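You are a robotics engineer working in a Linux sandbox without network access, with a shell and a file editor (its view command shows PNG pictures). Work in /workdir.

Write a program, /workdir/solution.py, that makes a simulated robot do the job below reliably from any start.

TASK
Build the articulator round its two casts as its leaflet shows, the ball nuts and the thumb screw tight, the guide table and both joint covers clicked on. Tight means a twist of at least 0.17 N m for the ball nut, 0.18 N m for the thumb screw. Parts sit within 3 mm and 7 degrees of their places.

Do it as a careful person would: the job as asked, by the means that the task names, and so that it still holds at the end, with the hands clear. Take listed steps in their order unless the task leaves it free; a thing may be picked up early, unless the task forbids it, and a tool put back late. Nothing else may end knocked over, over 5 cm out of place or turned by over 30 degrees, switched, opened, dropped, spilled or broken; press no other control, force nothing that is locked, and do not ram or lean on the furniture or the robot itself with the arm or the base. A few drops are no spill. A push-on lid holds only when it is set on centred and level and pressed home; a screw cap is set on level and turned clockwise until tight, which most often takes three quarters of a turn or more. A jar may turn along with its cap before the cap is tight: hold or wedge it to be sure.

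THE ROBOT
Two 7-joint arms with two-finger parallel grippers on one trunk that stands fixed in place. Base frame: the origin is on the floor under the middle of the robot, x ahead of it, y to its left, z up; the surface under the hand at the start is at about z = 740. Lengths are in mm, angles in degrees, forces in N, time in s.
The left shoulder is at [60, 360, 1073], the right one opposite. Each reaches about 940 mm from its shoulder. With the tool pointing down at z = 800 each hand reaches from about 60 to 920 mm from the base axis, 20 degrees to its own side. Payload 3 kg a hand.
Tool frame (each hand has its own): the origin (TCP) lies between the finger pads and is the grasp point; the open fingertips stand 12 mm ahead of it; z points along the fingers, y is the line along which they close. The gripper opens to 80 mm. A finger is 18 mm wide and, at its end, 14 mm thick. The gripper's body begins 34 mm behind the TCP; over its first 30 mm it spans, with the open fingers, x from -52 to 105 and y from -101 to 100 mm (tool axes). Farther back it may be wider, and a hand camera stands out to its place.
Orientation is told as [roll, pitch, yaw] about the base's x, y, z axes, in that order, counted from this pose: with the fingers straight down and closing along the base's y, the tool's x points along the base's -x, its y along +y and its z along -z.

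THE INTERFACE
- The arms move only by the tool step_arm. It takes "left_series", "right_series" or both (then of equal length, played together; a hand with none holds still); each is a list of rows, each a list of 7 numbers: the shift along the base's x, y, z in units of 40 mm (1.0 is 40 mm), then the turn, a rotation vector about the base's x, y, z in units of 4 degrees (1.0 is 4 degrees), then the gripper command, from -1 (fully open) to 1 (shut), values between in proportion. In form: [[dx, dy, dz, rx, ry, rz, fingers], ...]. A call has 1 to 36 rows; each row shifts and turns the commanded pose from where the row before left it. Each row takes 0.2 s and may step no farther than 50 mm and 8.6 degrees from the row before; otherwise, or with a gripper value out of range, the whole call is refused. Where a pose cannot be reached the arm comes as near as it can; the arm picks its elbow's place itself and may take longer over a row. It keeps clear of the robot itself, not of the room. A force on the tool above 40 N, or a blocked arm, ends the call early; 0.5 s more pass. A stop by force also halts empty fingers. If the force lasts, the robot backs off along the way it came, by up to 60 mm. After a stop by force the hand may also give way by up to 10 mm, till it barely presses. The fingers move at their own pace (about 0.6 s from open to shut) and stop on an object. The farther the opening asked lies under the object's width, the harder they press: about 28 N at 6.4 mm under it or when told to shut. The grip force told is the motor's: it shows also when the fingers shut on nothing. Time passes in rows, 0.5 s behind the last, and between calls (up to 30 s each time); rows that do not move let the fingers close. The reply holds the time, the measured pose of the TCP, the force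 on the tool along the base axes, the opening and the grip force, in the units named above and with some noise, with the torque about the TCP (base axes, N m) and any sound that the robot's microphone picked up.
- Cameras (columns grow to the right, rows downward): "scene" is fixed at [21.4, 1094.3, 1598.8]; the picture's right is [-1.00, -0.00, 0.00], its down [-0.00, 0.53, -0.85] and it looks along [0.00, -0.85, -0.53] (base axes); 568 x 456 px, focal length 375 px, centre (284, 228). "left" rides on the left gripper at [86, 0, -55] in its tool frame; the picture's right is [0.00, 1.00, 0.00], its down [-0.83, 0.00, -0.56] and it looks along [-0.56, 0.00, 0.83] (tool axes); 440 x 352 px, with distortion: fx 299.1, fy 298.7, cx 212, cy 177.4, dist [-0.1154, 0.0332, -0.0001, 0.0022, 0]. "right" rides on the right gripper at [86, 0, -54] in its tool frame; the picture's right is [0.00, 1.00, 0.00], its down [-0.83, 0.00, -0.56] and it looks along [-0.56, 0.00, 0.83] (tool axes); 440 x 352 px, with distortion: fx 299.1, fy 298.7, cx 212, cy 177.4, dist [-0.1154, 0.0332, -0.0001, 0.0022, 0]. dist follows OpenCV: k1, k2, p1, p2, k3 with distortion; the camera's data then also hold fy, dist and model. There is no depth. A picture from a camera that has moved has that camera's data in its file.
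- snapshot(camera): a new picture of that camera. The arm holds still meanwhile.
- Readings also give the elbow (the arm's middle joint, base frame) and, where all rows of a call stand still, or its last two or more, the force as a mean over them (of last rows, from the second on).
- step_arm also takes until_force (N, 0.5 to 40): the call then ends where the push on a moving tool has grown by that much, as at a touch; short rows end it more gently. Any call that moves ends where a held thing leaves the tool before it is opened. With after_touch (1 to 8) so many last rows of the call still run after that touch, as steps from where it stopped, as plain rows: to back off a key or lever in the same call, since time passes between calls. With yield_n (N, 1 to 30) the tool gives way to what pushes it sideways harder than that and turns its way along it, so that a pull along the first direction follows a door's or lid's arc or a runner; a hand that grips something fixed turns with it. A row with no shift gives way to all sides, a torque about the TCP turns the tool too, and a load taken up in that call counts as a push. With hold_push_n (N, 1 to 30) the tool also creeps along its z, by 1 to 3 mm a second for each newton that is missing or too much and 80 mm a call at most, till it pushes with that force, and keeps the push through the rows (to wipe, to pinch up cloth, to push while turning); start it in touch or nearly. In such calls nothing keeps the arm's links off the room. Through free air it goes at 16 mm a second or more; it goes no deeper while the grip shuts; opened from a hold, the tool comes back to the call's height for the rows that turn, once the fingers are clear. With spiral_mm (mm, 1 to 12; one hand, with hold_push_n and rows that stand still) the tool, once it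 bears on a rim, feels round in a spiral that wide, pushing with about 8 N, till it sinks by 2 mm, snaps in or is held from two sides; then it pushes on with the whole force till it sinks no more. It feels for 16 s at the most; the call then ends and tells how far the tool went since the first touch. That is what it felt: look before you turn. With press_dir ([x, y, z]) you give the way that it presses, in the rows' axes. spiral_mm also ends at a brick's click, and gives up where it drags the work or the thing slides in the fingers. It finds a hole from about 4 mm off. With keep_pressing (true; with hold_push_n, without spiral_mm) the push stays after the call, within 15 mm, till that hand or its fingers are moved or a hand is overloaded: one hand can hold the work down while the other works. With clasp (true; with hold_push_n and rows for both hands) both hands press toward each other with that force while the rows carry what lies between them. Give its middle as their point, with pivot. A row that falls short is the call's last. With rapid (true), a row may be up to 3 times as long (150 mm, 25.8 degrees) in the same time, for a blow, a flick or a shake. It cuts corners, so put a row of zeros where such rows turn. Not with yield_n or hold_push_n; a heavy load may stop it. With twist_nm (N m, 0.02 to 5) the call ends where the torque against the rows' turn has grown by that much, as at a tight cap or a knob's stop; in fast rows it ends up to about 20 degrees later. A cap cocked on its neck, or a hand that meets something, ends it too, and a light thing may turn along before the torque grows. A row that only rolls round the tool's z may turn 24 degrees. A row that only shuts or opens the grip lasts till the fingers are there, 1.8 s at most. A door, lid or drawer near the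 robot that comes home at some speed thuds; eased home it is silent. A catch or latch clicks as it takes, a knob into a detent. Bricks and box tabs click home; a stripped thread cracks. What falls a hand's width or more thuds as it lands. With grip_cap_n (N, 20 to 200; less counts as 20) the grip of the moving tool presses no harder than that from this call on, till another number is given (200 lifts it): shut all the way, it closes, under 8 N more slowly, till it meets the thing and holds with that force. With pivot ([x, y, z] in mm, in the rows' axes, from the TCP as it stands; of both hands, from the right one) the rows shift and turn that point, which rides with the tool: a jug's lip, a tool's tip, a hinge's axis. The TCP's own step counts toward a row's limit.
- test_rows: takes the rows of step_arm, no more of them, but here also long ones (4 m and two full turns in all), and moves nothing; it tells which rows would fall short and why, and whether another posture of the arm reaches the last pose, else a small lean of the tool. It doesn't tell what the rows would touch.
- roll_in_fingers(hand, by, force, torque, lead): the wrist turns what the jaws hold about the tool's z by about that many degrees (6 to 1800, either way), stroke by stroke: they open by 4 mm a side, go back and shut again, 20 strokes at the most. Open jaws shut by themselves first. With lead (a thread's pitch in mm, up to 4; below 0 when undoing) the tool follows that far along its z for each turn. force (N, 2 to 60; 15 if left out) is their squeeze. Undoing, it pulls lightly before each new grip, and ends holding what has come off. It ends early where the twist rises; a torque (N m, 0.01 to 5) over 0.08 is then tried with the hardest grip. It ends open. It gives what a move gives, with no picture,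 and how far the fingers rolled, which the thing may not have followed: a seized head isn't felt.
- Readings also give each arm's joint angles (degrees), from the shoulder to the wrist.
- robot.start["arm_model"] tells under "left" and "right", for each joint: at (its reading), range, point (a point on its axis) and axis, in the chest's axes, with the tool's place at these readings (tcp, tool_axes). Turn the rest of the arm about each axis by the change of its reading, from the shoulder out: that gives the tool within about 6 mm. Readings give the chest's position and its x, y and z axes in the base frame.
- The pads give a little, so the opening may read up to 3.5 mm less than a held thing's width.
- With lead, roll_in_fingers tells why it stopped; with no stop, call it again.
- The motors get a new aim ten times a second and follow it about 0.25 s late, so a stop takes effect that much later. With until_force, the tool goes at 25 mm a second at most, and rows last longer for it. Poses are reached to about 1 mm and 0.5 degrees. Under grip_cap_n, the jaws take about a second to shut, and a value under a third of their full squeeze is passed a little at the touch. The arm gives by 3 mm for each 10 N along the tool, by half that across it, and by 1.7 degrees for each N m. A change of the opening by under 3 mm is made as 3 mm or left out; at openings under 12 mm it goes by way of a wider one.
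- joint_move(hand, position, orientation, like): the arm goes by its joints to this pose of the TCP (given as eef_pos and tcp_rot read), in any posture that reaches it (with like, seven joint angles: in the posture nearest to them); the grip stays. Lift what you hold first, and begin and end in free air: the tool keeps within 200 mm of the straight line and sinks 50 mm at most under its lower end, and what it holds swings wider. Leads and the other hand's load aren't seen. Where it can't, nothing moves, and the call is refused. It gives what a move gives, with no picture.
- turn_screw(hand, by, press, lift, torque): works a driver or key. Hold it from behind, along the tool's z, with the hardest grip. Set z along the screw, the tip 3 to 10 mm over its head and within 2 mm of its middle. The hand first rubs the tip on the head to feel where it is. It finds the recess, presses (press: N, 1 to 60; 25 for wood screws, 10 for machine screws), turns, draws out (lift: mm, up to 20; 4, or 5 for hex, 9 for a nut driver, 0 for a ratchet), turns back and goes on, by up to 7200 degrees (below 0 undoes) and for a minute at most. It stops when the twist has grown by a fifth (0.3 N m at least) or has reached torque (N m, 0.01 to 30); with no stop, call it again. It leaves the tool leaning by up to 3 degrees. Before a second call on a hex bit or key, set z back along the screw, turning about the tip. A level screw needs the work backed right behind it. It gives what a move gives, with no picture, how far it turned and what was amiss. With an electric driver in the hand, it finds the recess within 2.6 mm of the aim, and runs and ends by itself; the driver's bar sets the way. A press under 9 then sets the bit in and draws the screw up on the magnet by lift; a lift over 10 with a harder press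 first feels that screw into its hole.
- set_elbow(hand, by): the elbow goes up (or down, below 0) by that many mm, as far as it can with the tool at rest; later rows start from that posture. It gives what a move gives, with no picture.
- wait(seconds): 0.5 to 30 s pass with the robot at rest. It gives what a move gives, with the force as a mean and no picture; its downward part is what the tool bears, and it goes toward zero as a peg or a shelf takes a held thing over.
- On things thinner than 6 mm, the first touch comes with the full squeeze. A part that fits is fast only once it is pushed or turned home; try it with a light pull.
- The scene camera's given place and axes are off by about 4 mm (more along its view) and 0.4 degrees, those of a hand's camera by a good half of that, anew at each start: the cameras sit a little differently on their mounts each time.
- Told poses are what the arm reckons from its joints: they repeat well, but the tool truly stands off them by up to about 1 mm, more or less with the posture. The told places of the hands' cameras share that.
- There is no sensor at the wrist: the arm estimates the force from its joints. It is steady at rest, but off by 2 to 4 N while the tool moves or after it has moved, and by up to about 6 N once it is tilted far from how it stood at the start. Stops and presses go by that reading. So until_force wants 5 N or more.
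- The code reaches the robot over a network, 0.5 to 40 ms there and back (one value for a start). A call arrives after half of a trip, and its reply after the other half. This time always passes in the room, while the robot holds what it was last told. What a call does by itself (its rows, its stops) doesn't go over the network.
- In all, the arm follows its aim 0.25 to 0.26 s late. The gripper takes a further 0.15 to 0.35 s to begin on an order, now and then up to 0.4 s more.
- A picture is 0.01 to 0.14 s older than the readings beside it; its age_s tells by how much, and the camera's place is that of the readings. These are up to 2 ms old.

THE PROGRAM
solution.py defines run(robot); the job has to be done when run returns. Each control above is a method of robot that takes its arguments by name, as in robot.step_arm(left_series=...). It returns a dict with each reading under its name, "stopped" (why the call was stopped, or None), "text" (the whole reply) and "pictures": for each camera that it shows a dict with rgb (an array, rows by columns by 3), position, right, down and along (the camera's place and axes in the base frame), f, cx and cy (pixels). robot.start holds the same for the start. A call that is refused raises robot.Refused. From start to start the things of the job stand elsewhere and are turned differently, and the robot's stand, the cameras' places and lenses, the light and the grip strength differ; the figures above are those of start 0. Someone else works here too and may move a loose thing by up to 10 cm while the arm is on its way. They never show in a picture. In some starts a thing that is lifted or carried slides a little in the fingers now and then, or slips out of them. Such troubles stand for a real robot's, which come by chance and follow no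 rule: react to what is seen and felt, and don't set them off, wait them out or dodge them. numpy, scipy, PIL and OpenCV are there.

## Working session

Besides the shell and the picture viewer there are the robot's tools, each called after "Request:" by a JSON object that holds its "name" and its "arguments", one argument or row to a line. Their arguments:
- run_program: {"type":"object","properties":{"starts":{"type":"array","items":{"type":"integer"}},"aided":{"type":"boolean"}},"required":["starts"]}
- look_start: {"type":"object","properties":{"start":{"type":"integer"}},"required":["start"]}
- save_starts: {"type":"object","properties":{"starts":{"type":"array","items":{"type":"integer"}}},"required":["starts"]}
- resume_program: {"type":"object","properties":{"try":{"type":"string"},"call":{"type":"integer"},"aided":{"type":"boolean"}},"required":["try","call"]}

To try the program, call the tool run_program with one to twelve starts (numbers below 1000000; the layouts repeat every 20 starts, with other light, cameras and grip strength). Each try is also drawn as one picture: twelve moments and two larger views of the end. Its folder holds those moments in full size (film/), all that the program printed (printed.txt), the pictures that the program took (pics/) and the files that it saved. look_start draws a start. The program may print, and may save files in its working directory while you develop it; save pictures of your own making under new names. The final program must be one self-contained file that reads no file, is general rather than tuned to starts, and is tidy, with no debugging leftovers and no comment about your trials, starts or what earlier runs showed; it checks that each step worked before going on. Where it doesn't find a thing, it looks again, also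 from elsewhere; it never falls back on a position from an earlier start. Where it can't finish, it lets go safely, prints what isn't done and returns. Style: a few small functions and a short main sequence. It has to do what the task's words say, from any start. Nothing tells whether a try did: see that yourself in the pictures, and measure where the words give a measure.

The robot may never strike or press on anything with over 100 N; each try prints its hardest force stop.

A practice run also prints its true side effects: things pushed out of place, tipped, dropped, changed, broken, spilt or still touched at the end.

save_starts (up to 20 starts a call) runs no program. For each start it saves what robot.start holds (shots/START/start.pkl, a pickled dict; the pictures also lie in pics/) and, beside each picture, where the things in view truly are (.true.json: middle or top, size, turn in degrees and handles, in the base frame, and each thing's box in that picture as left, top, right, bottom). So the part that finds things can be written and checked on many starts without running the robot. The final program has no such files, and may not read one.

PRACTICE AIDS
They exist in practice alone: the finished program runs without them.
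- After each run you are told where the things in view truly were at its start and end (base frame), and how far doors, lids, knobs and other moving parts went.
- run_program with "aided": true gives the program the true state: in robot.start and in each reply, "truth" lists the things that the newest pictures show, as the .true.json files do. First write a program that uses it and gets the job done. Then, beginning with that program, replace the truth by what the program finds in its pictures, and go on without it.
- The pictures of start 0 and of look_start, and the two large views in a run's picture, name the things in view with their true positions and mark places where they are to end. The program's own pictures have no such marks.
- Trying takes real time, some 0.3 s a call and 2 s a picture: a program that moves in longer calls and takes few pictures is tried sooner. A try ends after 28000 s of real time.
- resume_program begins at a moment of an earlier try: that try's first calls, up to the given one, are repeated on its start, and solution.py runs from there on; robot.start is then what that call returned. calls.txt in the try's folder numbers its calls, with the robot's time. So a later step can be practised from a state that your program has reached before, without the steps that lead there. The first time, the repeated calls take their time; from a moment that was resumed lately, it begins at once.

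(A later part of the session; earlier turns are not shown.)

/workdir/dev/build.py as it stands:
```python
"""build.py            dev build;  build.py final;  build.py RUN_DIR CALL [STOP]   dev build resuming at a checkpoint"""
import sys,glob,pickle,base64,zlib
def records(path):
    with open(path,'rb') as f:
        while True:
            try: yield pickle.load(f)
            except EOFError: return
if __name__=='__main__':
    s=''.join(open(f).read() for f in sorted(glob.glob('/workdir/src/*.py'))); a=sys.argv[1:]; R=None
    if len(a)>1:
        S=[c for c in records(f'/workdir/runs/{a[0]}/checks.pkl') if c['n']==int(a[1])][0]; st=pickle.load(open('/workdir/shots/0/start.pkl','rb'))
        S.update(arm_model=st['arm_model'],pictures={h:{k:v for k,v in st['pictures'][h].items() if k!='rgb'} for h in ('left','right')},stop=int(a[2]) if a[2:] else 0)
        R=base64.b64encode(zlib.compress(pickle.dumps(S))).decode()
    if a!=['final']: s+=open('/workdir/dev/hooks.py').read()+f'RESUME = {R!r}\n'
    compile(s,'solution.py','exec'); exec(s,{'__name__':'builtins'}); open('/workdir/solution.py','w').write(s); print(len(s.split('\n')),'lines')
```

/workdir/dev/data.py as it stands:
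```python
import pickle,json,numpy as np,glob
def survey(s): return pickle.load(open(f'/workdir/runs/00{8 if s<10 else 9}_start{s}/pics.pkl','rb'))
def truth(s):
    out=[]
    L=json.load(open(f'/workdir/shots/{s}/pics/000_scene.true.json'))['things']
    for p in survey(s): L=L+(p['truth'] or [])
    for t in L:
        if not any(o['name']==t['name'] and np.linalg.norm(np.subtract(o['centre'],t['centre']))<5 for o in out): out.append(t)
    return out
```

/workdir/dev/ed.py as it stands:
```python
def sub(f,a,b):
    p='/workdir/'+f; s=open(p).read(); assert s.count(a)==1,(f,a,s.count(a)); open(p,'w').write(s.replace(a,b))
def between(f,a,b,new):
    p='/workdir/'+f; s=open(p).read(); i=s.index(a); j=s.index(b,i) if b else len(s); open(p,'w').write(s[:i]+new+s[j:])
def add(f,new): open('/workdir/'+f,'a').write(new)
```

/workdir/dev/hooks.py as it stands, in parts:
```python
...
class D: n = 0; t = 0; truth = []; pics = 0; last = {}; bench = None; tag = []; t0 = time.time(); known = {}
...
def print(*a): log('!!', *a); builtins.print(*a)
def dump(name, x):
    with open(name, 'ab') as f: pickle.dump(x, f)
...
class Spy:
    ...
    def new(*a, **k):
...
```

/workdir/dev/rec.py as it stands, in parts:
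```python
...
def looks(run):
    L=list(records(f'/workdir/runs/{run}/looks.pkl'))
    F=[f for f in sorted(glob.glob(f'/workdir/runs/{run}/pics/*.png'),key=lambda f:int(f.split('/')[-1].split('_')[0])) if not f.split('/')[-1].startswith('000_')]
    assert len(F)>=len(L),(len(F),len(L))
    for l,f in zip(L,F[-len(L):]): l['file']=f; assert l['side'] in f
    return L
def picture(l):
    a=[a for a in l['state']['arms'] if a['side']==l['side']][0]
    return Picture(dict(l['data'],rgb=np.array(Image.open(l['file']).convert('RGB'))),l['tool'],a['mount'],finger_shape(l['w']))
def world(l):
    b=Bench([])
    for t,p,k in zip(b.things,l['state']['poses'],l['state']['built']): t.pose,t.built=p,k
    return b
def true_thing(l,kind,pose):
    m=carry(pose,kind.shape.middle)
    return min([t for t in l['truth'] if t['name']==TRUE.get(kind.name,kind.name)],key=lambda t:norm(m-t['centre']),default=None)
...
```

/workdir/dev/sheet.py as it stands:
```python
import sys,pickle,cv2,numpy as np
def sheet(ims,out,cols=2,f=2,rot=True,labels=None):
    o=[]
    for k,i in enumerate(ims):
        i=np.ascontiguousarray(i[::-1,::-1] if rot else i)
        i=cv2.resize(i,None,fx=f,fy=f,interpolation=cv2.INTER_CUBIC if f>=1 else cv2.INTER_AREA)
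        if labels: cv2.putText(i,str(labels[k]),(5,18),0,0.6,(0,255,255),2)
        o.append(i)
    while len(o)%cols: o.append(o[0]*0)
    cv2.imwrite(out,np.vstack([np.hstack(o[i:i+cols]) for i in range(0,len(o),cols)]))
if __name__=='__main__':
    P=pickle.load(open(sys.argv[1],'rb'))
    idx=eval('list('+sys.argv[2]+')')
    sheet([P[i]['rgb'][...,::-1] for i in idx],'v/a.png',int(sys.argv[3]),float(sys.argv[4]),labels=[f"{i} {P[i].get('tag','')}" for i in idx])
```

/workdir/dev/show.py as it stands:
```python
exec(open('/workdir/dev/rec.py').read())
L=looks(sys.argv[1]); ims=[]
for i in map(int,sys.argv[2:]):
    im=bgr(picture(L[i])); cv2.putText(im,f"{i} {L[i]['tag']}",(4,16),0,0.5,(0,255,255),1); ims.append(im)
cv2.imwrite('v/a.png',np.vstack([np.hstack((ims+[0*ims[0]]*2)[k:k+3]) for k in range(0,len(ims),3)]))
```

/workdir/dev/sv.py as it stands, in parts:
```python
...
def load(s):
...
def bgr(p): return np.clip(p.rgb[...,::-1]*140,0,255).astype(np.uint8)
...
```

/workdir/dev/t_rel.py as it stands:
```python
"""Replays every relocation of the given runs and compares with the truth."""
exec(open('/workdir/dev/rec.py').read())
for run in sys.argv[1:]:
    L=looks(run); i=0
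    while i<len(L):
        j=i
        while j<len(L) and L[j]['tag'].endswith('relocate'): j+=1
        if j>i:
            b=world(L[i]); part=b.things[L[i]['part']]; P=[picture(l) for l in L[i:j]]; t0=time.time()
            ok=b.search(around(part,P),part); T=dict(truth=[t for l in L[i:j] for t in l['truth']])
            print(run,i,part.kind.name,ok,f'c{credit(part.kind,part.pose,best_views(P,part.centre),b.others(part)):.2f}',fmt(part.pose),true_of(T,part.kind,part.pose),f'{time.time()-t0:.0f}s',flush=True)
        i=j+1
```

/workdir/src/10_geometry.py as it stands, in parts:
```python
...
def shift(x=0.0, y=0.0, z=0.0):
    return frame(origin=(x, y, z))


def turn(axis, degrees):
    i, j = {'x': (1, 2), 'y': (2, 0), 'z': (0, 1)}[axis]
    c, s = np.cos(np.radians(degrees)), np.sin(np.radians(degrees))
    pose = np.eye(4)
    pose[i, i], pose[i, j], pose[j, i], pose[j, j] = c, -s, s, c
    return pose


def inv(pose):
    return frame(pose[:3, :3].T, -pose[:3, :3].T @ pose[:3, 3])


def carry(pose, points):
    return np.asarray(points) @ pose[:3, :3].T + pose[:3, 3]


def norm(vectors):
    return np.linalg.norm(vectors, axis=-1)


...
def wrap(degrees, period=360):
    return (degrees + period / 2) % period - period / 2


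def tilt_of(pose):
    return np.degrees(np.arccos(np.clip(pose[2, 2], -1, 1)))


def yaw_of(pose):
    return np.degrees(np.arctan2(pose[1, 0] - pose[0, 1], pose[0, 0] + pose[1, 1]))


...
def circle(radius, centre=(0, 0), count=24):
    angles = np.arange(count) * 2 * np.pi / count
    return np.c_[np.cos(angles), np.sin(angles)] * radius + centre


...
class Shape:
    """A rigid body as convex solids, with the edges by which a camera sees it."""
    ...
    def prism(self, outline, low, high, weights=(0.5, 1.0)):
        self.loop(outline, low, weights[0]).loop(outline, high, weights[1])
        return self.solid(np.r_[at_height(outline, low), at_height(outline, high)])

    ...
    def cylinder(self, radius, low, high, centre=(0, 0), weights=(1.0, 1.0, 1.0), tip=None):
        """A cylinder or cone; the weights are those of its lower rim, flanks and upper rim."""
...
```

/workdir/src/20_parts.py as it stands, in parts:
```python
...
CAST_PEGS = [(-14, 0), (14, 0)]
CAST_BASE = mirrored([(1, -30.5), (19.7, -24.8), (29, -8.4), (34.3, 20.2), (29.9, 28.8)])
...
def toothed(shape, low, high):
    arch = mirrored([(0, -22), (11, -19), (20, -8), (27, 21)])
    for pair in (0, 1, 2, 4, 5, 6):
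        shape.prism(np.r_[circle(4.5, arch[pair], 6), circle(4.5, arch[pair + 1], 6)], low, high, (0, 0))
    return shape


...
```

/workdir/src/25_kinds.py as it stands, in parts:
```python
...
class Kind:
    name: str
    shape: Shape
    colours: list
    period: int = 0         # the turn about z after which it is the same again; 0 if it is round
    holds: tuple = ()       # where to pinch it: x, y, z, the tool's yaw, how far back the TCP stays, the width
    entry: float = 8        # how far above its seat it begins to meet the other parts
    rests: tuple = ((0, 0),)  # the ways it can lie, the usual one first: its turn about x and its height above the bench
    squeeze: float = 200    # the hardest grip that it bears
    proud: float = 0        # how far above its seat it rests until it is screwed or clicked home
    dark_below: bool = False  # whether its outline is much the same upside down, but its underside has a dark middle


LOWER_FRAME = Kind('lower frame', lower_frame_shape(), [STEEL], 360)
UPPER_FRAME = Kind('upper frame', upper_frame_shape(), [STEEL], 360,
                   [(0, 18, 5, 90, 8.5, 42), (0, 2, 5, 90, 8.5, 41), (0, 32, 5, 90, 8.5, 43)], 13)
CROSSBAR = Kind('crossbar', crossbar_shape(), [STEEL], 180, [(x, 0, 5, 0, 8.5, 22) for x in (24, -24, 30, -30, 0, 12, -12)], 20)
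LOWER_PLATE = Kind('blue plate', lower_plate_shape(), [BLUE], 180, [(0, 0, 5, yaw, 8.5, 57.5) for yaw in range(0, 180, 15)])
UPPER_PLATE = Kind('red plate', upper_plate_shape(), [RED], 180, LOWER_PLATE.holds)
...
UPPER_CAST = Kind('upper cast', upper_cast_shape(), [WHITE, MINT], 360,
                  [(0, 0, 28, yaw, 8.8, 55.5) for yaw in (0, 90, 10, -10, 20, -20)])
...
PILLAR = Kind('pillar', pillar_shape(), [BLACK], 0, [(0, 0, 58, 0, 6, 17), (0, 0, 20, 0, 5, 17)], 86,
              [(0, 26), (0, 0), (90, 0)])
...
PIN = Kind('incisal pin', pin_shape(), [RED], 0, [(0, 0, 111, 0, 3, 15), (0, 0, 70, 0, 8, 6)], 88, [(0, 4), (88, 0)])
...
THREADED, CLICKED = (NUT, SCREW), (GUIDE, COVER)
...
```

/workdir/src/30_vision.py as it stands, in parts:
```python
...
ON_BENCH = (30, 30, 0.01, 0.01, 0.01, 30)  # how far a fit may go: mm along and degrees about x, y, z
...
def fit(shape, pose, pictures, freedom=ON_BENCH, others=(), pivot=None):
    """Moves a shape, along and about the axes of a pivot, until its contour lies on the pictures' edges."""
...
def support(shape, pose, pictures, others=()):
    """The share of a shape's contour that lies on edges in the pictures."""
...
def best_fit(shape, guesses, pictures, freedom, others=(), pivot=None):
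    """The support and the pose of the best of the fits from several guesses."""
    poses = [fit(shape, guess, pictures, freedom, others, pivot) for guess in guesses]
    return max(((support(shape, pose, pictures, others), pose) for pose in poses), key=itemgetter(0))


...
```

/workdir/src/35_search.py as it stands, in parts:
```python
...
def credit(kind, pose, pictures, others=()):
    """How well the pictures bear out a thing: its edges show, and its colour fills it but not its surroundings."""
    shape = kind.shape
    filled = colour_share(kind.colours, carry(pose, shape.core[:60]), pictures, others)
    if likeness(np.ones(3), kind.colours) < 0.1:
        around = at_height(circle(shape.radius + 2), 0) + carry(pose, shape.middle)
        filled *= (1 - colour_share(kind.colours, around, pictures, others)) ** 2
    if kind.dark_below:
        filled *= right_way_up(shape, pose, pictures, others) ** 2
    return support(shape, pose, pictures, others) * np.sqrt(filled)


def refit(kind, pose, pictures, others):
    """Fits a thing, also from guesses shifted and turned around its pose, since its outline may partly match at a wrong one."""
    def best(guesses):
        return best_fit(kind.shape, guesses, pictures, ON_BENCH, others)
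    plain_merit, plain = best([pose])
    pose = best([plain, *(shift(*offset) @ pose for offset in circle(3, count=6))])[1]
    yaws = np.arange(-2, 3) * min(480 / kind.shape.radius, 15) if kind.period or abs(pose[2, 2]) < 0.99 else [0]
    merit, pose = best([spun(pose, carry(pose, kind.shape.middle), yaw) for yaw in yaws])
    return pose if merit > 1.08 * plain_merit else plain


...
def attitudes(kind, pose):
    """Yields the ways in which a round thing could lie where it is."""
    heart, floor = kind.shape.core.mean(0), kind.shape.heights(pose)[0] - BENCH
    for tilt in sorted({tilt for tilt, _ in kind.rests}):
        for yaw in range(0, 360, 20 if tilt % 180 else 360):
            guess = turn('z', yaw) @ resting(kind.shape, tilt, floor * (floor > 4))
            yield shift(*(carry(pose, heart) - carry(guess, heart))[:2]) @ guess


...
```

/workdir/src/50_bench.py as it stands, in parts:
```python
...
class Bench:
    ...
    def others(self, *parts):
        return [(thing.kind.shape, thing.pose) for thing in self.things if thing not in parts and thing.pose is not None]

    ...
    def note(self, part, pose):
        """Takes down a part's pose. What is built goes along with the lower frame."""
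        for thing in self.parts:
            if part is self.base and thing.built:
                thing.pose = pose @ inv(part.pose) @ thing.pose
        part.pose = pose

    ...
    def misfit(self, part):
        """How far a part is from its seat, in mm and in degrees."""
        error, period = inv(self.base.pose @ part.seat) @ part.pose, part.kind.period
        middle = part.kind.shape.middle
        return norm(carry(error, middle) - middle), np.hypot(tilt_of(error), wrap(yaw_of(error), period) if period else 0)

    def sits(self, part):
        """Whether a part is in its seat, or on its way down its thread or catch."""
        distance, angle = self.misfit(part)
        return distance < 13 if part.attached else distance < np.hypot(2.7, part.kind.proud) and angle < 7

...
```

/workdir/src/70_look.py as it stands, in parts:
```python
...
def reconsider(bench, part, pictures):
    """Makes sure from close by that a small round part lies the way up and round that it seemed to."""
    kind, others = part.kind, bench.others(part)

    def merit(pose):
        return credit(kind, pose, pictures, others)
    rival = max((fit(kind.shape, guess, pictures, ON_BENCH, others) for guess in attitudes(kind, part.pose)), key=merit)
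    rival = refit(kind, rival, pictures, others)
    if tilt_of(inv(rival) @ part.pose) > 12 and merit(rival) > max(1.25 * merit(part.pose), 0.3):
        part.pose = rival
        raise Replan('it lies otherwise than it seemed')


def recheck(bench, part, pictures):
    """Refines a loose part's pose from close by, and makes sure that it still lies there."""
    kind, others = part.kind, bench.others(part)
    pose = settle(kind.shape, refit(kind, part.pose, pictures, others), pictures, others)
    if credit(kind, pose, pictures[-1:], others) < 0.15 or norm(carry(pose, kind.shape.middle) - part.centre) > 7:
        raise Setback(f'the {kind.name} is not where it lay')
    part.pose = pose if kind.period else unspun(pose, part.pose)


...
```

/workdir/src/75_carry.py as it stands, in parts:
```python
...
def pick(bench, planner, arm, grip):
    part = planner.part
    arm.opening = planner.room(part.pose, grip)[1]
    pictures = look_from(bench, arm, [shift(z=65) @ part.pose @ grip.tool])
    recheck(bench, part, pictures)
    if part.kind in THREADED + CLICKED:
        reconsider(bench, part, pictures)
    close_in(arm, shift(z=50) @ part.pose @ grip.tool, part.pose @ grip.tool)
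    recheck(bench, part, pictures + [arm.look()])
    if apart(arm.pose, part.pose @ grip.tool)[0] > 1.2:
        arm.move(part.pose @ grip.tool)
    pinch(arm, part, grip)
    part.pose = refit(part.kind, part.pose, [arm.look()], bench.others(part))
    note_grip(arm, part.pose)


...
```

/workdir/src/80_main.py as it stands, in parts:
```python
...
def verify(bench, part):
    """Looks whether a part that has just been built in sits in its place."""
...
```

```bash
cd /workdir && sed -i "s#sorted(glob.glob('/workdir/src/\*.py'))#sorted(glob.glob('/workdir/'+__import__('os').environ.get('SRC','src')+'/*.py'))#" dev/sv.py && cat > dev/t_regr.py <<'E'
"""Replays the close looks before each pinch and the checks after each part; SRC= picks the source folder."""
exec(open('/workdir/dev/rec.py').read())
out={}
for run in [r.split('/')[-1] for a in sys.argv[2:] for r in sorted(glob.glob(f'/workdir/runs/{a}*'))]:
    L=looks(run)
    for i in range(1,len(L)-1):
        if L[i]['tag'].endswith('pick') and L[i+1]['tag'].endswith('pick') and not L[i-1]['tag'].endswith('pick'):
            b=world(L[i]); part=b.things[L[i]['part']]; P=[picture(L[i]),picture(L[i+1])]; msg=''
            try:
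                recheck(b,part,P[:1])
                if part.kind in THREADED+CLICKED: reconsider(b,part,P[:1])
                recheck(b,part,P)
            except Setback as s: msg=str(s)
            t=true_thing(L[i],part.kind,part.pose)
            if t: out[run,i,'pick',part.kind.name]=(t['centre']-part.centre,tilt_of(part.pose)-t['tilt'],msg)
        elif L[i]['tag']=='verify/inspect' and L[i+1]['tag']=='verify/inspect':
            b=world(L[i]); part=b.things[L[i]['part']]; P=[picture(L[i]),picture(L[i+1])]; msg=''; part.attached=part.kind in THREADED
            def inspect(b,a): b.note(b.base,best_fit(b.base.kind.shape,[b.base.pose],P,ON_BENCH,b.others(b.base))[1]); return P
            b.arms=[None]
            try: verify(b,part)
            except Setback as s: msg=str(s)
            t=true_thing(L[i],part.kind,part.pose)
            if t: out[run,i,'verify',part.kind.name]=(t['centre']-part.centre,tilt_of(part.pose)-t['tilt'],msg)
pickle.dump(out,open(sys.argv[1],'wb'))
E
export OMP_NUM_THREADS=1; (SRC=old/src_v8 timeout 570 python3 dev/t_regr.py /tmp/old.pkl 038 036_start15 &  timeout 570 python3 dev/t_regr.py /tmp/new.pkl 038 036_start15; wait)
cat > dev/cmp.py <<'E'
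import pickle,numpy as np,sys
A,B=(pickle.load(open(f,'rb')) for f in sys.argv[1:3]); n=np.linalg.norm
for w in ('pick','verify'):
    K=[k for k in A if k[2]==w and k in B]; print(w,len(K),[np.percentile([n(D[k][0]) for k in K],[50,90,97]).round(2) for D in (A,B)])
    for k in K:
        if n(A[k][0]-B[k][0])>1.2 or A[k][2] or B[k][2] or n(B[k][0])>3: print('  ',k[0],k[1],k[3],*[f'| {D[k][0].round(1)} {D[k][1]:.0f} {D[k][2][-14:]}' for D in (A,B)])
E
python3 dev/cmp.py /tmp/old.pkl /tmp/new.pkl
```

```text
pick 203 [array([ 0.79,  1.96, 10.77]), array([ 0.79,  1.96, 10.77])]
   038_start201 225 joint cover | [  70.2 -127.9  115.5] 0  | [  70.2 -127.9  115.5] 0 
   038_start205 40 guide table | [-0.1  1.  -7.3] 180  | [-0.1  1.  -7.3] 180 
   038_start205 55 guide table | [ 2.2 -0.9  9.7] -180 t where it lay | [ 2.2 -0.9  9.7] -180 t where it lay
   038_start207 33 guide table | [ 1.1 -0.  -9.1] 180  | [ 3.7 -1.4 -5.4] 0 than it seemed
   038_start207 171 thumb screw | [1.  1.  0.5] 0 t where it lay | [1.  1.  0.5] 0 t where it lay
   038_start207 221 joint cover | [211.9 131.1 115.6] 0  | [211.9 131.1 115.6] 0 
   038_start227 130 thumb screw | [-1.   1.   0.5] 0 t where it lay | [-1.   1.   0.5] 0 t where it lay
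   038_start243 44 guide table | [  0.7  -0.7 -10.8] 177  | [  0.7  -0.7 -10.8] 177 
   038_start243 59 guide table | [-0.  -0.   9.7] -180  | [-0.  -0.   9.7] -180 
   038_start243 72 guide table | [0.8 0.8 7.9] -175 t where it lay | [-0.9  0.3  8. ] -140 than it seemed
   038_start243 82 guide table | [-1.1 -0.3  8.4] -174  | [-1.1 -0.3  8.4] -174 
   036_start150 143 thumb screw | [1.  0.  0.5] 0 t where it lay | [1.  0.  0.5] 0 t where it lay
   036_start150 195 joint cover | [ 82.6 159.2 115.6] 0  | [ 82.6 159.2 115.6] 0 
   036_start152 196 joint cover | [-59.8 140.1   0.5] 0  | [-59.8 140.1   0.5] 0 
   036_start155 70 crossbar | [ 0.8 -7.8  0.1] 0  | [ 0.8 -7.8  0.1] 0 
   036_start155 200 joint cover | [ -73.8 -147.2  115.6] 0  | [ -73.8 -147.2  115.6] 0 
   036_start155 216 joint cover | [ 138.2 -142.6  115.5] 0  | [ 138.2 -142.6  115.5] 0 
   036_start156 198 thumb screw | [ 0.4 -0.4  0.2] -1 t where it lay | [ 0.4 -0.4  0.2] -1 t where it lay
   036_start156 210 thumb screw | [ 0.8 -0.6  0.2] -1 t where it lay | [ 0.8 -0.6  0.2] -1 t where it lay
verify 177 [array([  0.83,   1.89, 190.75]), array([  0.83,   1.89, 190.75])]
   038_start201 229 joint cover | [  -4.3 -110.3    0.5] 0  | [  -4.3 -110.3    0.5] 0 
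   038_start205 120 crossbar | [2.7 1.9 0.1] 0  | [2.7 1.9 0.1] 0 
   038_start205 242 joint cover | [  3.9 110.3   0.5] 0  | [  3.9 110.3   0.5] 0 
   038_start207 175 thumb screw | [-197.   213.7  -96.8] -180 t in its place | [-197.   213.7  -96.8] -180 t in its place
   038_start207 225 joint cover | [ 17.7 108.8   0.6] 0  | [ 17.7 108.8   0.6] 0 
   038_start213 189 joint cover | [  86.6  186.8 -114.5] 0  | [  86.6  186.8 -114.5] 0 
   038_start219 201 joint cover | [  4.2 110.8   0.5] 0  | [  4.2 110.8   0.5] 0 
   038_start227 134 thumb screw | [-213.   224.3  -96.8] -180 t in its place | [-213.   224.3  -96.8] -180 t in its place
   038_start227 183 joint cover | [ -1.3 109.9   0.6] 0  | [ -1.3 109.9   0.6] 0 
   036_start150 147 thumb screw | [-189.2   63.4  -96.9] -180 t in its place | [-189.2   63.4  -96.9] -180 t in its place
   036_start150 199 joint cover | [ 14.7 108.7   0.6] 0  | [ 14.7 108.7   0.6] 0 
   036_start152 200 joint cover | [-272.   138.2 -114.4] 0  | [-272.   138.2 -114.4] 0 
   036_start155 220 joint cover | [  3.3 109.8   0.5] 0  | [  3.3 109.8   0.5] 0 
   036_start156 255 joint cover | [-292.2  118.  -114.5] 0  | [-292.2  118.  -114.5] 0 
```

```bash
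cd /workdir && cat > /tmp/e.py <<'E'
exec(open('/workdir/dev/ed.py').read())
sub('src/35_search.py','''    for tilt in sorted({tilt for tilt, _ in kind.rests}):
''','''    if kind.dark_below:
        yield pose @ shift(*heart) @ turn('x', 180) @ shift(*-heart)
    for tilt in sorted({tilt for tilt, _ in kind.rests}):
''')
E
python3 /tmp/e.py
f(){ sed -n "/==== $2/,/free_hands/p" runs/$1/log.txt | head -${3:-12} | sed 's/  */ /g' | cut -c1-150; echo; }
f 038_start201 "upper cast" 9; f 038_start218 crossbar 7; f 036_start134 "lower cast" 9;  f 036_start137 "upper cast" 7; grep -n "Thumb screw\|find thumb" runs/036_start156/log.txt | cut -c1-140
```

```text
[114 230s p44] ==== upper cast real 372
[114 230s p44] pick right lean 0 at [ 0. 0. 36.8] room 10.3 76
[116 237s p45] recheck1 c0.44 [ 502.9 -254.9 739.5] yaw 145.7 tilt 0.0 TRUE d[-0.4 -0.8 0.4] yaw -104 tilt 0
[118 240s p46] recheck2 c0.22 [ 502.9 -254.7 739.5] yaw 145.8 tilt 0.0 TRUE d[-0.4 -1. 0.4] yaw -104 tilt 0
[120 243s p47] picked w 55.1 31.3 off [ 0.7 -0.4 0.2] yaw 0.1 tilt 0.2
[122 248s p48] regard 0.42 was 0.28 d [ 1.2 -0.4 -1.4] [-0. -0. -0.] ADOPTED w 55.1 TRUE d[-1.8 -1.3 0.7] yaw -103 tilt 0
[122 248s p48] confirm 0.56
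[137 276s p48] !! Upper cast: it does not come to rest in its place.
[137 276s p48] free_hands

[207 391s p77] ==== crossbar real 534
[212 408s p79] frame left 0.69 [ 622.5 -160.6 740. ] yaw 94.4 tilt 0.0 TRUE d[ 0.2 0. -0. ] yaw 1 tilt 0
[212 408s p79] pick left lean 0 at [30. 0. 13.5] room 9.9 42
[214 413s p80] recheck1 c0.69 [710.3 83.3 740. ] yaw 91.6 tilt 0.0 TRUE d[-0.3 -0.3 0.1] yaw 0 tilt 0
[216 418s p80] !! Crossbar: the hand met something on its way.
[216 418s p80] free_hands

[103 205s p38] ==== lower cast real 451
[103 205s p38] pick left lean 0 at [ 0. 5. 19.] room 5.7 80
[106 214s p39] recheck1 c0.44 [535.9 51. 740. ] yaw 96.1 tilt 0.0 TRUE d[ 0.3 -0. 0.2] yaw -0 tilt 0
[108 218s p40] recheck2 c0.40 [535.9 51. 740. ] yaw 96.3 tilt 0.0 TRUE d[ 0.2 -0.1 0.2] yaw -0 tilt 0
[111 221s p41] picked w 65.3 44.2 off [-1.1 -0.2 0.1] yaw -0.6 tilt 0.1
[113 228s p42] regard 0.20 was 0.20 d [ 0.7 -0.1 -0.7] [-0. -8.9 -0. ] w 62.6 TRUE d[ 7.4 0.5 -1.6] yaw 1 tilt 3
[113 228s p42] confirm 0.68
[128 258s p42] !! Lower cast: it does not come to rest in its place.
[128 258s p42] free_hands

[140 288s p52] ==== upper cast real 545
[145 303s p54] frame left 0.51 [ 634.7 -140. 740. ] yaw -70.4 tilt 0.0 TRUE d[0.2 1.4 0. ] yaw 0 tilt 0
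[145 303s p54] pick left lean 0 at [-0. 0. 36.8] room 10.4 76
[147 309s p55] recheck1 c0.51 [ 352. -276.8 739.5] yaw -161.2 tilt 0.0 TRUE d[1.3 1. 0.4] yaw 0 tilt 0
[149 314s p55] !! Upper cast: the hand met something on its way.
[149 314s p55] free_hands

231:[547 911s p174] !! Thumb screw: stopped in row 22 (right hand): the held thing left the tool; the commanded pose is now the measured one
234:[560 935s p178]   find thumb screw 0.12 [ 541.1 -157.2  765.8] yaw -15.5 tilt 93.0
238:[598 994s p196]   find thumb screw 0.32 [564.  241.7 755.8] yaw 64.2 tilt 93.0
245:[607 1052s p200] !! Thumb screw: the thumb screw is not where it lay.
248:[622 1074s p206]   find thumb screw 0.30 [564.3 241.7 755.8] yaw 64.3 tilt 93.0
254:[636 1125s p212] !! Thumb screw: the thumb screw is not where it lay.
257:[651 1147s p218]   find thumb screw 0.29 [563.9 241.5 755.8] yaw 64.4 tilt 93.0
```

```bash
cd /workdir
export OMP_NUM_THREADS=1; python3 - <<'E'
exec(open('/workdir/dev/rec.py').read())
for run,a,b in (('038_start218',212,218),('036_start137',145,151)):
    for n,side,pose,j,e,tw in records(f'runs/{run}/joints.pkl'):
        if a<=n<=b: print(run,n,side,pose[:3,3],j,round(tw))
E
python3 dev/show.py 036_start156 198 199 211
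```

```text
038_start218 213 left [710.8 112.4 819.1] [-16.5  58.   47.7  88.3 -48.9  56.1 -42.5] -23
038_start218 215 left [711.1 113.4 762.3] [-14.5  63.7  44.7  85.8 -52.1  52.8 -41.6] -23
038_start218 216 left [710.3 113.5 762.3] [-14.4  63.6  44.6  86.  -52.   52.6 -41.6] -23
036_start137 146 left [ 351.3 -276.5  841.7] [ 21.8  64.3  60.1  86.5 -59.7  65.1 -56.1] -40
036_start137 148 left [ 351.5 -276.8  785.3] [ 24.4  68.5  55.7  84.5 -61.8  61.  -56.3] -41
036_start137 149 left [ 351.7 -276.9  785.3] [ 24.6  68.4  55.5  84.5 -61.5  61.  -56.4] -41
```

View /workdir/v/a.png

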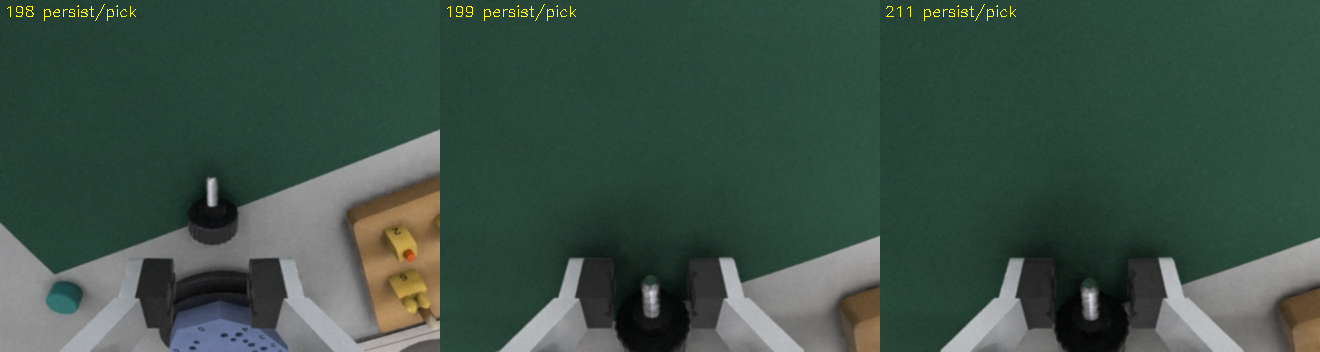

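```bash
cd /workdir && export OMP_NUM_THREADS=1; python3 - <<'E'
exec(open('/workdir/dev/rec.py').read())
ims=[]
for run,I in (('038_start218',(78,79,80)),('036_start137',(53,54,55))):
    L=looks(run); ims.append(np.hstack([bgr(picture(L[i])) for i in I]))
    print([(L[i]['w'],L[i]['side'],[a['opening'] for a in L[i]['state']['arms']]) for i in I])
    for n,side,pose,j,e,tw in records(f'runs/{run}/joints.pkl'):
        if L[I[0]]['state']['n']-6<=n<=L[I[2]]['state']['n']: print(n,side,pose[:3,3],j,e)
cv2.imwrite('v/a.png',np.vstack(ims))
E
sed -n 213,219p runs/038_start218/calls.txt | tr '\n' ';'
```

```text
[(80.0, 'left', [80.0, 24.2]), (42.0, 'left', [42, 24.2]), (80.0, 'left', [80.0, 24.2])]
206 right [ 622.6 -160.6  931.8] [  3.8  18.9  16.3 115.9  -7.3  46.3 -45.4] [ 235.1 -325.  1345.9]
208 right [ 329.3 -640.1 1010.1] [-31.8 -24.  -14.5 152.5  -7.3  51.  -40.6] [   2.1 -348.2 1393.9]
209 left [ 622.5 -160.5  932.2] [ 21.9  55.2  35.9  62.7 -31.   71.   85.3] [ 318.1  204.1 1199.1]
211 left [ 623.2 -159.7  931.9] [ 16.   59.6  48.   62.2 -41.9  74.1 -10.9] [ 332.   218.  1185.1]
213 left [710.8 112.4 819.1] [-16.5  58.   47.7  88.3 -48.9  56.1 -42.5] [ 363.   385.9 1192.9]
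215 left [711.1 113.4 762.3] [-14.5  63.7  44.7  85.8 -52.1  52.8 -41.6] [ 374.1  381.1 1160. ]
216 left [710.3 113.5 762.3] [-14.4  63.6  44.6  86.  -52.   52.6 -41.6] [ 374.   380.9 1160.9]
219 left [709.8 112.9 807.2] [-16.   58.8  46.8  88.3 -49.2  55.  -41.8] [ 364.   385.1 1188. ]
220 left [424.3 150.3 969.9] [-45.2  -3.8  70.4 133.6  14.4  70.5  16.9] [ 120.1  310.1 1389.9]
[(35.5, 'left', [35.5, 23.3]), (75.5, 'left', [76, 23.3]), (80.0, 'right', [80.0, 80.0])]
139 right [ 634.6 -140.   930. ] [ 15.   21.1   6.3 112.   -2.9  47.   52.8] [ 241.  -302.  1337.9]
141 right [ 328.7 -640.3 1009.5] [-14.9 -27.  -31.5 152.1 -17.1  52.7 -32.8] [ -29.  -380.9 1387.1]
142 left [ 634.3 -139.3  929.6] [ 18.5  54.4  37.3  65.3 -31.6  70.   84.5] [ 324.   219.  1202.9]
144 left [ 634.5 -138.8  929.7] [ 11.7  59.8  51.   64.9 -44.4  73.7 -11.2] [ 340.  236. 1187.]
146 left [ 351.3 -276.5  841.7] [ 21.8  64.3  60.1  86.5 -59.7  65.1 -56.1] [ 314.   181.  1172.9]
148 left [ 351.5 -276.8  785.3] [ 24.4  68.5  55.7  84.5 -61.8  61.  -56.3] [ 314.9  169.1 1146.1]
149 left [ 351.7 -276.9  785.3] [ 24.6  68.4  55.5  84.5 -61.5  61.  -56.4] [ 314.9  169.1 1146.1]
152 left [ 351.8 -276.2  829.9] [ 22.8  64.3  58.   86.2 -58.4  63.5 -57.3] [ 312.9  178.1 1171. ]
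153 left [ 330.7  639.5 1009.7] [-147.5   72.3  112.3  146.5  -62.    86.9    1.6] [-145.   581.1 1199. ]
155 right [ 423.2 -439.6  969.6] [ -0.6  -8.1  -9.7 141.2  -5.6  70.5  -7. ] [  96.1 -374.  1396.8]
213 412.6 s step_arm;214 412.6 s snapshot;215 416.4 s step_arm;216 417.5 s step_arm;217 418.2 s step_arm;218 419.3 s step_arm;219 421.0 s step_arm;
```

View /workdir/v/a.png

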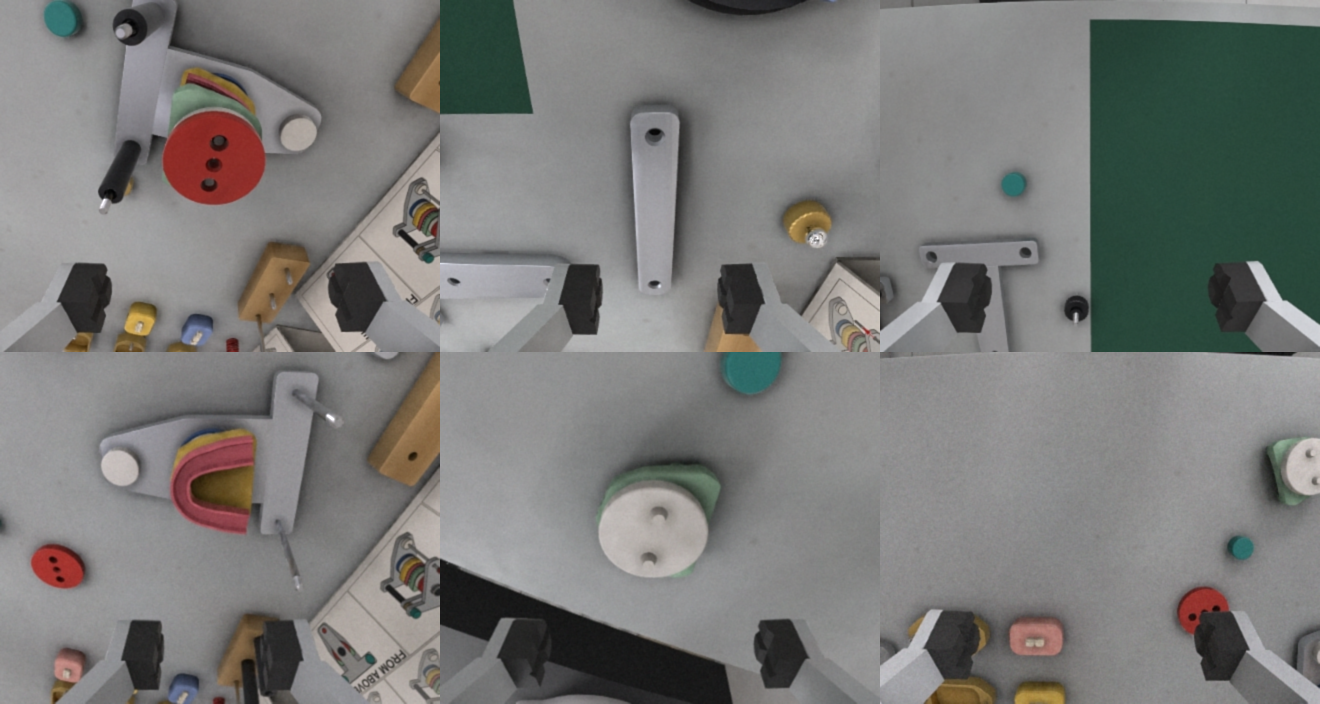

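```bash
cd /workdir && grep -h "find crossbar" runs/038_start218/log.txt; grep -h "find upper cast" runs/036_start137/log.txt runs/038_start201/log.txt; cat dev/t_att.py | head -30; OMP_NUM_THREADS=1 python3 dev/show.py 038_start201 44 45 47
```

```text
[231 441s p86]   find crossbar 0.62 [684.6  39.3 740. ] yaw 90.4 tilt 0.0
[160 335s p58]   find upper cast 0.65 [ 354.7 -220.9  739.5] yaw -160.3 tilt 0.0
[157 309s p55]   find upper cast 0.61 [ 515.6 -209.6  739.5] yaw 47.2 tilt 0.0
"""reconsider() on the first looks of picks."""
exec(open('/workdir/dev/rec.py').read())
for run in sys.argv[1:]:
    L=looks(run); out=[]
    for i,l in enumerate(L[:-1]):
        if l['part']<2 or not l['tag'].endswith('pick') or L[i-1]['tag'].endswith('pick'): continue
        b=world(l); part=b.things[l['part']]; k=part.kind
        if k not in THREADED+CLICKED: continue
        P=[picture(l)]; o=b.others(part)
        try: recheck(b,part,P)
        except Setback: out.append(f'{i} {k.name} gone'); continue
        c=credit(k,part.pose,P,o); R=[fit(k.shape,g,P,ON_BENCH,o) for g in attitudes(k,part.pose)]
        r=max(credit(k,p,P,o) for p in R if tilt_of(inv(p)@part.pose)>12)
        try: reconsider(b,part,P); s=''
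        except Replan: s=f' REPLAN c{credit(k,part.pose,P,o):.2f} {fmt(part.pose)} {true_of(l,k,part.pose)}'
        if s or r>0.85*c: out.append(f'{i} {k.name} {c:.2f}/{r:.2f}'+s)
    print(run,' | '.join(out),flush=True)
```

View /workdir/v/a.png

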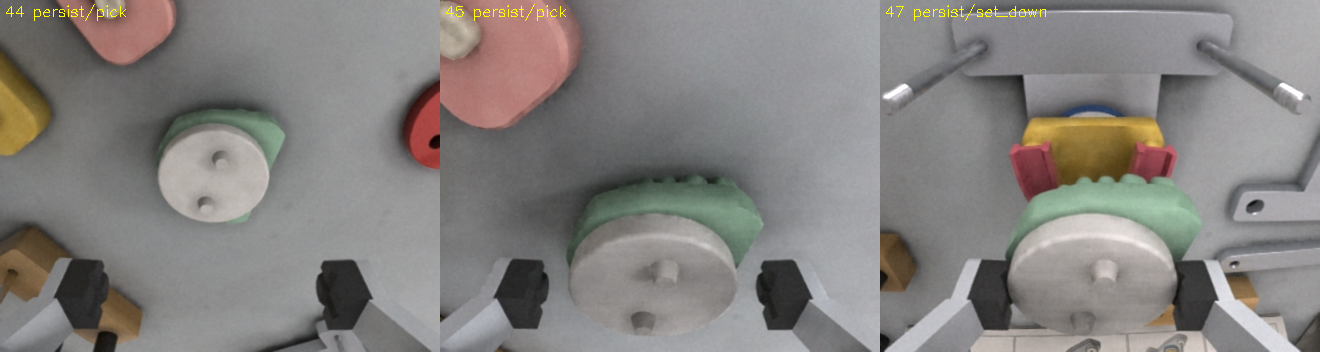

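```bash
cd /workdir && cat > /tmp/e.py <<'E'
exec(open('/workdir/dev/ed.py').read())
sub('src/35_search.py','the ways in which a round thing could','the ways in which a thing could')
sub('src/35_search.py','range(0, 360, 20 if tilt % 180 else 360)','range(0, 360 if tilt % 180 else kind.period or 1, 20)')
sub('src/25_kinds.py','''has a dark middle
''','''has a dark middle

    def apart(self, one, other):
        """How far the thing's middle shifts and by how many degrees it visibly turns between two poses."""
        change, middle = inv(one) @ other, self.shape.middle
        yaw = wrap(yaw_of(change), self.period) if self.period else 0
        return norm(carry(change, middle) - middle), np.hypot(tilt_of(change), yaw)
''')
between('src/50_bench.py','        error, period = inv(self.base.pose','    def sits','''        return part.kind.apart(self.base.pose @ part.seat, part.pose)

''')
sub('src/70_look.py','that a small round part lies','that a part lies')
sub('src/70_look.py','tilt_of(inv(rival) @ part.pose) > 12','kind.apart(rival, part.pose)[1] > 12')
sub('src/70_look.py','''    if credit(kind, pose, pictures[-1:], others) < 0.15 or norm(carry(pose, kind.shape.middle) - part.centre) > 7:
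''','''    shows = credit(kind, pose, pictures[-1:], others) > 0.15 or support(kind.shape, pose, pictures[-1:], others) > 0.25
    if not shows or kind.apart(pose, part.pose)[0] > max(kind.shape.radius / 6, 7):
''')
sub('src/75_carry.py','if part.kind in THREADED + CLICKED:','if part.kind not in (PILLAR, PIN):')
sub('src/35_search.py','''    pose = best([plain, *(shift(*offset) @ pose for offset in circle(3, count=6))])[1]
''','''    lengthwise = [pose @ shift(x) for x in (-8, 8) if kind.shape.radius > 65]
    pose = best([plain, *lengthwise, *(shift(*offset) @ pose for offset in circle(3, count=6))])[1]
''')
E
python3 /tmp/e.py; sed -i "s/if n(A\[k\]\[0\]-B\[k\]\[0\])>1.2 or A\[k\]\[2\] or B\[k\]\[2\] or n(B\[k\]\[0\])>3:/if n(A[k][0]-B[k][0])>1.2 or A[k][2]!=B[k][2] or 3<n(B[k][0])<50:/" dev/cmp.py
export OMP_NUM_THREADS=1; (timeout 570 python3 dev/t_regr.py /tmp/n1.pkl 038 &  timeout 570 python3 dev/t_regr.py /tmp/n2.pkl 036_start15; wait); python3 -c "
import pickle; pickle.dump({**pickle.load(open('/tmp/n1.pkl','rb')),**pickle.load(open('/tmp/n2.pkl','rb'))},open('/tmp/new.pkl','wb'))"; python3 dev/cmp.py /tmp/old.pkl /tmp/new.pkl
```

```text
pick 203 [array([ 0.79,  1.96, 10.77]), array([0.79, 1.82, 7.8 ])]
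   038_start205 40 guide table | [-0.1  1.  -7.3] 180  | [0.3 0.8 1.6] 0 than it seemed
   038_start205 55 guide table | [ 2.2 -0.9  9.7] -180 t where it lay | [ 2.  -0.6  0.8] -0 than it seemed
   038_start207 33 guide table | [ 1.1 -0.  -9.1] 180  | [-0.2  1.3  3.2] 1 than it seemed
   038_start243 44 guide table | [  0.7  -0.7 -10.8] 177  | [ 0.2 -1.1 -1.9] 3 than it seemed
   038_start243 59 guide table | [-0.  -0.   9.7] -180  | [0.2 0.3 0.8] -0 than it seemed
   038_start243 72 guide table | [0.8 0.8 7.9] -175 t where it lay | [-0.9  0.3  8. ] -140 than it seemed
   038_start243 82 guide table | [-1.1 -0.3  8.4] -174  | [-0.1 -0.2 -0.4] -6 than it seemed
   036_start155 70 crossbar | [ 0.8 -7.8  0.1] 0  | [ 1.1 -1.1  0.1] 0 
   036_start156 198 thumb screw | [ 0.4 -0.4  0.2] -1 t where it lay | [ 0.4 -0.4  0.2] -1 
   036_start156 210 thumb screw | [ 0.8 -0.6  0.2] -1 t where it lay | [ 0.7 -0.7  0.2] -1 
verify 177 [array([  0.83,   1.89, 190.75]), array([  0.83,   1.89, 190.75])]
   038_start205 120 crossbar | [2.7 1.9 0.1] 0  | [2.7 1.9 0.1] 0 
```

```bash
cd /workdir && cat > dev/t_uc.py <<'E'
exec(open('/workdir/dev/rec.py').read())
def shape(disc,peg,base):
    s=Shape().cylinder(27.7, 23.9, 32.3,weights=disc).prism(CAST_BASE, 10.9, 22.6, base)
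    for c in CAST_PEGS: s.cylinder(4.3,32.3,37.7,c,peg,tip=2.85)
    return toothed(s,0.5,11)
V=[replace(UPPER_CAST,shape=shape(*a)) for a in [((1,1,1),(.4,1,1),(.4,1)),((.4,.4,.4),(.4,1,1),(.4,1)),((.4,.4,.4),(.8,2,2),(.4,1)),((.4,.4,.4),(1.5,1.5,1.5),(.7,1))]]
runs=sorted(glob.glob('/workdir/runs/03[68]_*'))[int(sys.argv[1])::2]
for run in runs:
    run=run.split('/')[-1]; L=looks(run)
    for i,l in enumerate(L[:-1]):
        if l['part']!=6 or not l['tag'].endswith('pick') or L[i-1]['tag'].endswith('pick'): continue
        b=world(l); part=b.things[6]; P=[picture(l)]; o=b.others(part); t=true_thing(l,part.kind,part.pose)
        if not t or norm(t['centre']-part.centre)>10: continue
        out=[]
        for k in V:
            R=[fit(k.shape,g,P,ON_BENCH,o) for g in attitudes(k,part.pose)]; M=[(credit(k,p,P,o),wrap(yaw_of(p)-t['yaw'])) for p in R]
            best=credit(k,fit(k.shape,part.pose@turn('z',t['yaw']-yaw_of(part.pose)),P,ON_BENCH,o),P,o)
            good=max([m for m in M if abs(m[1])<12]+[(0,0)]); bad=max(m for m in M if abs(m[1])>=12); out.append(f'{best:.2f} {good[0]:.2f}/{bad[0]:.2f}={best/bad[0]:.2f}({bad[1]:4.0f})')
        print(run,*out,sep='  ',flush=True); break
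E
export OMP_NUM_THREADS=1; (python3 dev/t_uc.py 0 > /tmp/a.txt & python3 dev/t_uc.py 1 > /tmp/b.txt; wait); cat /tmp/a.txt /tmp/b.txt
```

```text
036_start129  0.59 0.59/0.48=1.22(-105)  0.51 0.51/0.35=1.46(  14)  0.52 0.51/0.32=1.62(  15)  0.53 0.53/0.32=1.66(  14)
036_start134  0.61 0.61/0.49=1.25( -80)  0.52 0.52/0.35=1.49(  98)  0.53 0.53/0.33=1.63( -22)  0.54 0.54/0.32=1.69( -22)
036_start139  0.37 0.27/0.45=0.83( 106)  0.32 0.21/0.31=1.01(  91)  0.33 0.20/0.27=1.22(  91)  0.32 0.20/0.27=1.21(  91)
036_start146  0.59 0.59/0.47=1.26( -79)  0.53 0.53/0.36=1.49(  18)  0.54 0.54/0.32=1.69(  18)  0.55 0.54/0.32=1.70(  17)
036_start150  0.52 0.44/0.42=1.24( -87)  0.45 0.34/0.30=1.48( -87)  0.46 0.32/0.27=1.75( -87)  0.47 0.38/0.26=1.81( -87)
036_start155  0.65 0.64/0.53=1.23( -13)  0.58 0.56/0.41=1.42( -13)  0.59 0.58/0.37=1.57(  26)  0.59 0.58/0.37=1.60(  27)
038_start201  0.53 0.28/0.42=1.26( 178)  0.47 0.28/0.32=1.46( 178)  0.47 0.27/0.32=1.44( 178)  0.48 0.27/0.32=1.49( 178)
038_start207  0.58 0.58/0.51=1.15( 179)  0.50 0.50/0.38=1.30( 179)  0.49 0.49/0.40=1.24( 179)  0.51 0.51/0.40=1.28( 179)
038_start218  0.59 0.50/0.48=1.23( 105)  0.52 0.38/0.34=1.52(  88)  0.52 0.35/0.31=1.70(  88)  0.51 0.35/0.29=1.76(  88)
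038_start227  0.56 0.56/0.48=1.17( 179)  0.48 0.48/0.34=1.41(  98)  0.48 0.48/0.37=1.30( 179)  0.49 0.49/0.35=1.38( 179)
036_start131  0.54 0.54/0.45=1.19( 179)  0.47 0.47/0.35=1.34( 179)  0.49 0.49/0.39=1.25( 179)  0.49 0.50/0.39=1.28( 179)
036_start137  0.51 0.51/0.46=1.10( 180)  0.45 0.45/0.37=1.20( 180)  0.45 0.45/0.39=1.14( 180)  0.46 0.46/0.40=1.16( 180)
036_start141  0.66 0.66/0.50=1.33( -22)  0.59 0.59/0.37=1.61( -22)  0.58 0.58/0.34=1.71( -23)  0.59 0.59/0.33=1.79( -21)
036_start148  0.53 0.53/0.46=1.14(-179)  0.45 0.45/0.33=1.39( 104)  0.47 0.47/0.37=1.26(-179)  0.48 0.48/0.37=1.27(-179)
036_start152  0.58 0.48/0.46=1.27(  89)  0.51 0.37/0.33=1.56(  70)  0.52 0.38/0.30=1.76(  28)  0.53 0.44/0.29=1.84(  28)
036_start156  0.64 0.52/0.50=1.29(-106)  0.59 0.41/0.38=1.54(-106)  0.59 0.38/0.33=1.76(-107)  0.59 0.38/0.33=1.80(-107)
038_start205  0.56 0.56/0.47=1.20( -73)  0.48 0.47/0.35=1.36( -73)  0.49 0.47/0.33=1.48(  23)  0.49 0.48/0.32=1.55(  23)
038_start213  0.58 0.56/0.46=1.26(-104)  0.50 0.49/0.32=1.55(-104)  0.51 0.50/0.29=1.78(  14)  0.52 0.52/0.30=1.76(  13)
038_start219  0.66 0.59/0.49=1.35(  32)  0.61 0.48/0.36=1.68(  32)  0.60 0.51/0.33=1.80(  31)  0.61 0.53/0.32=1.88(  32)
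```

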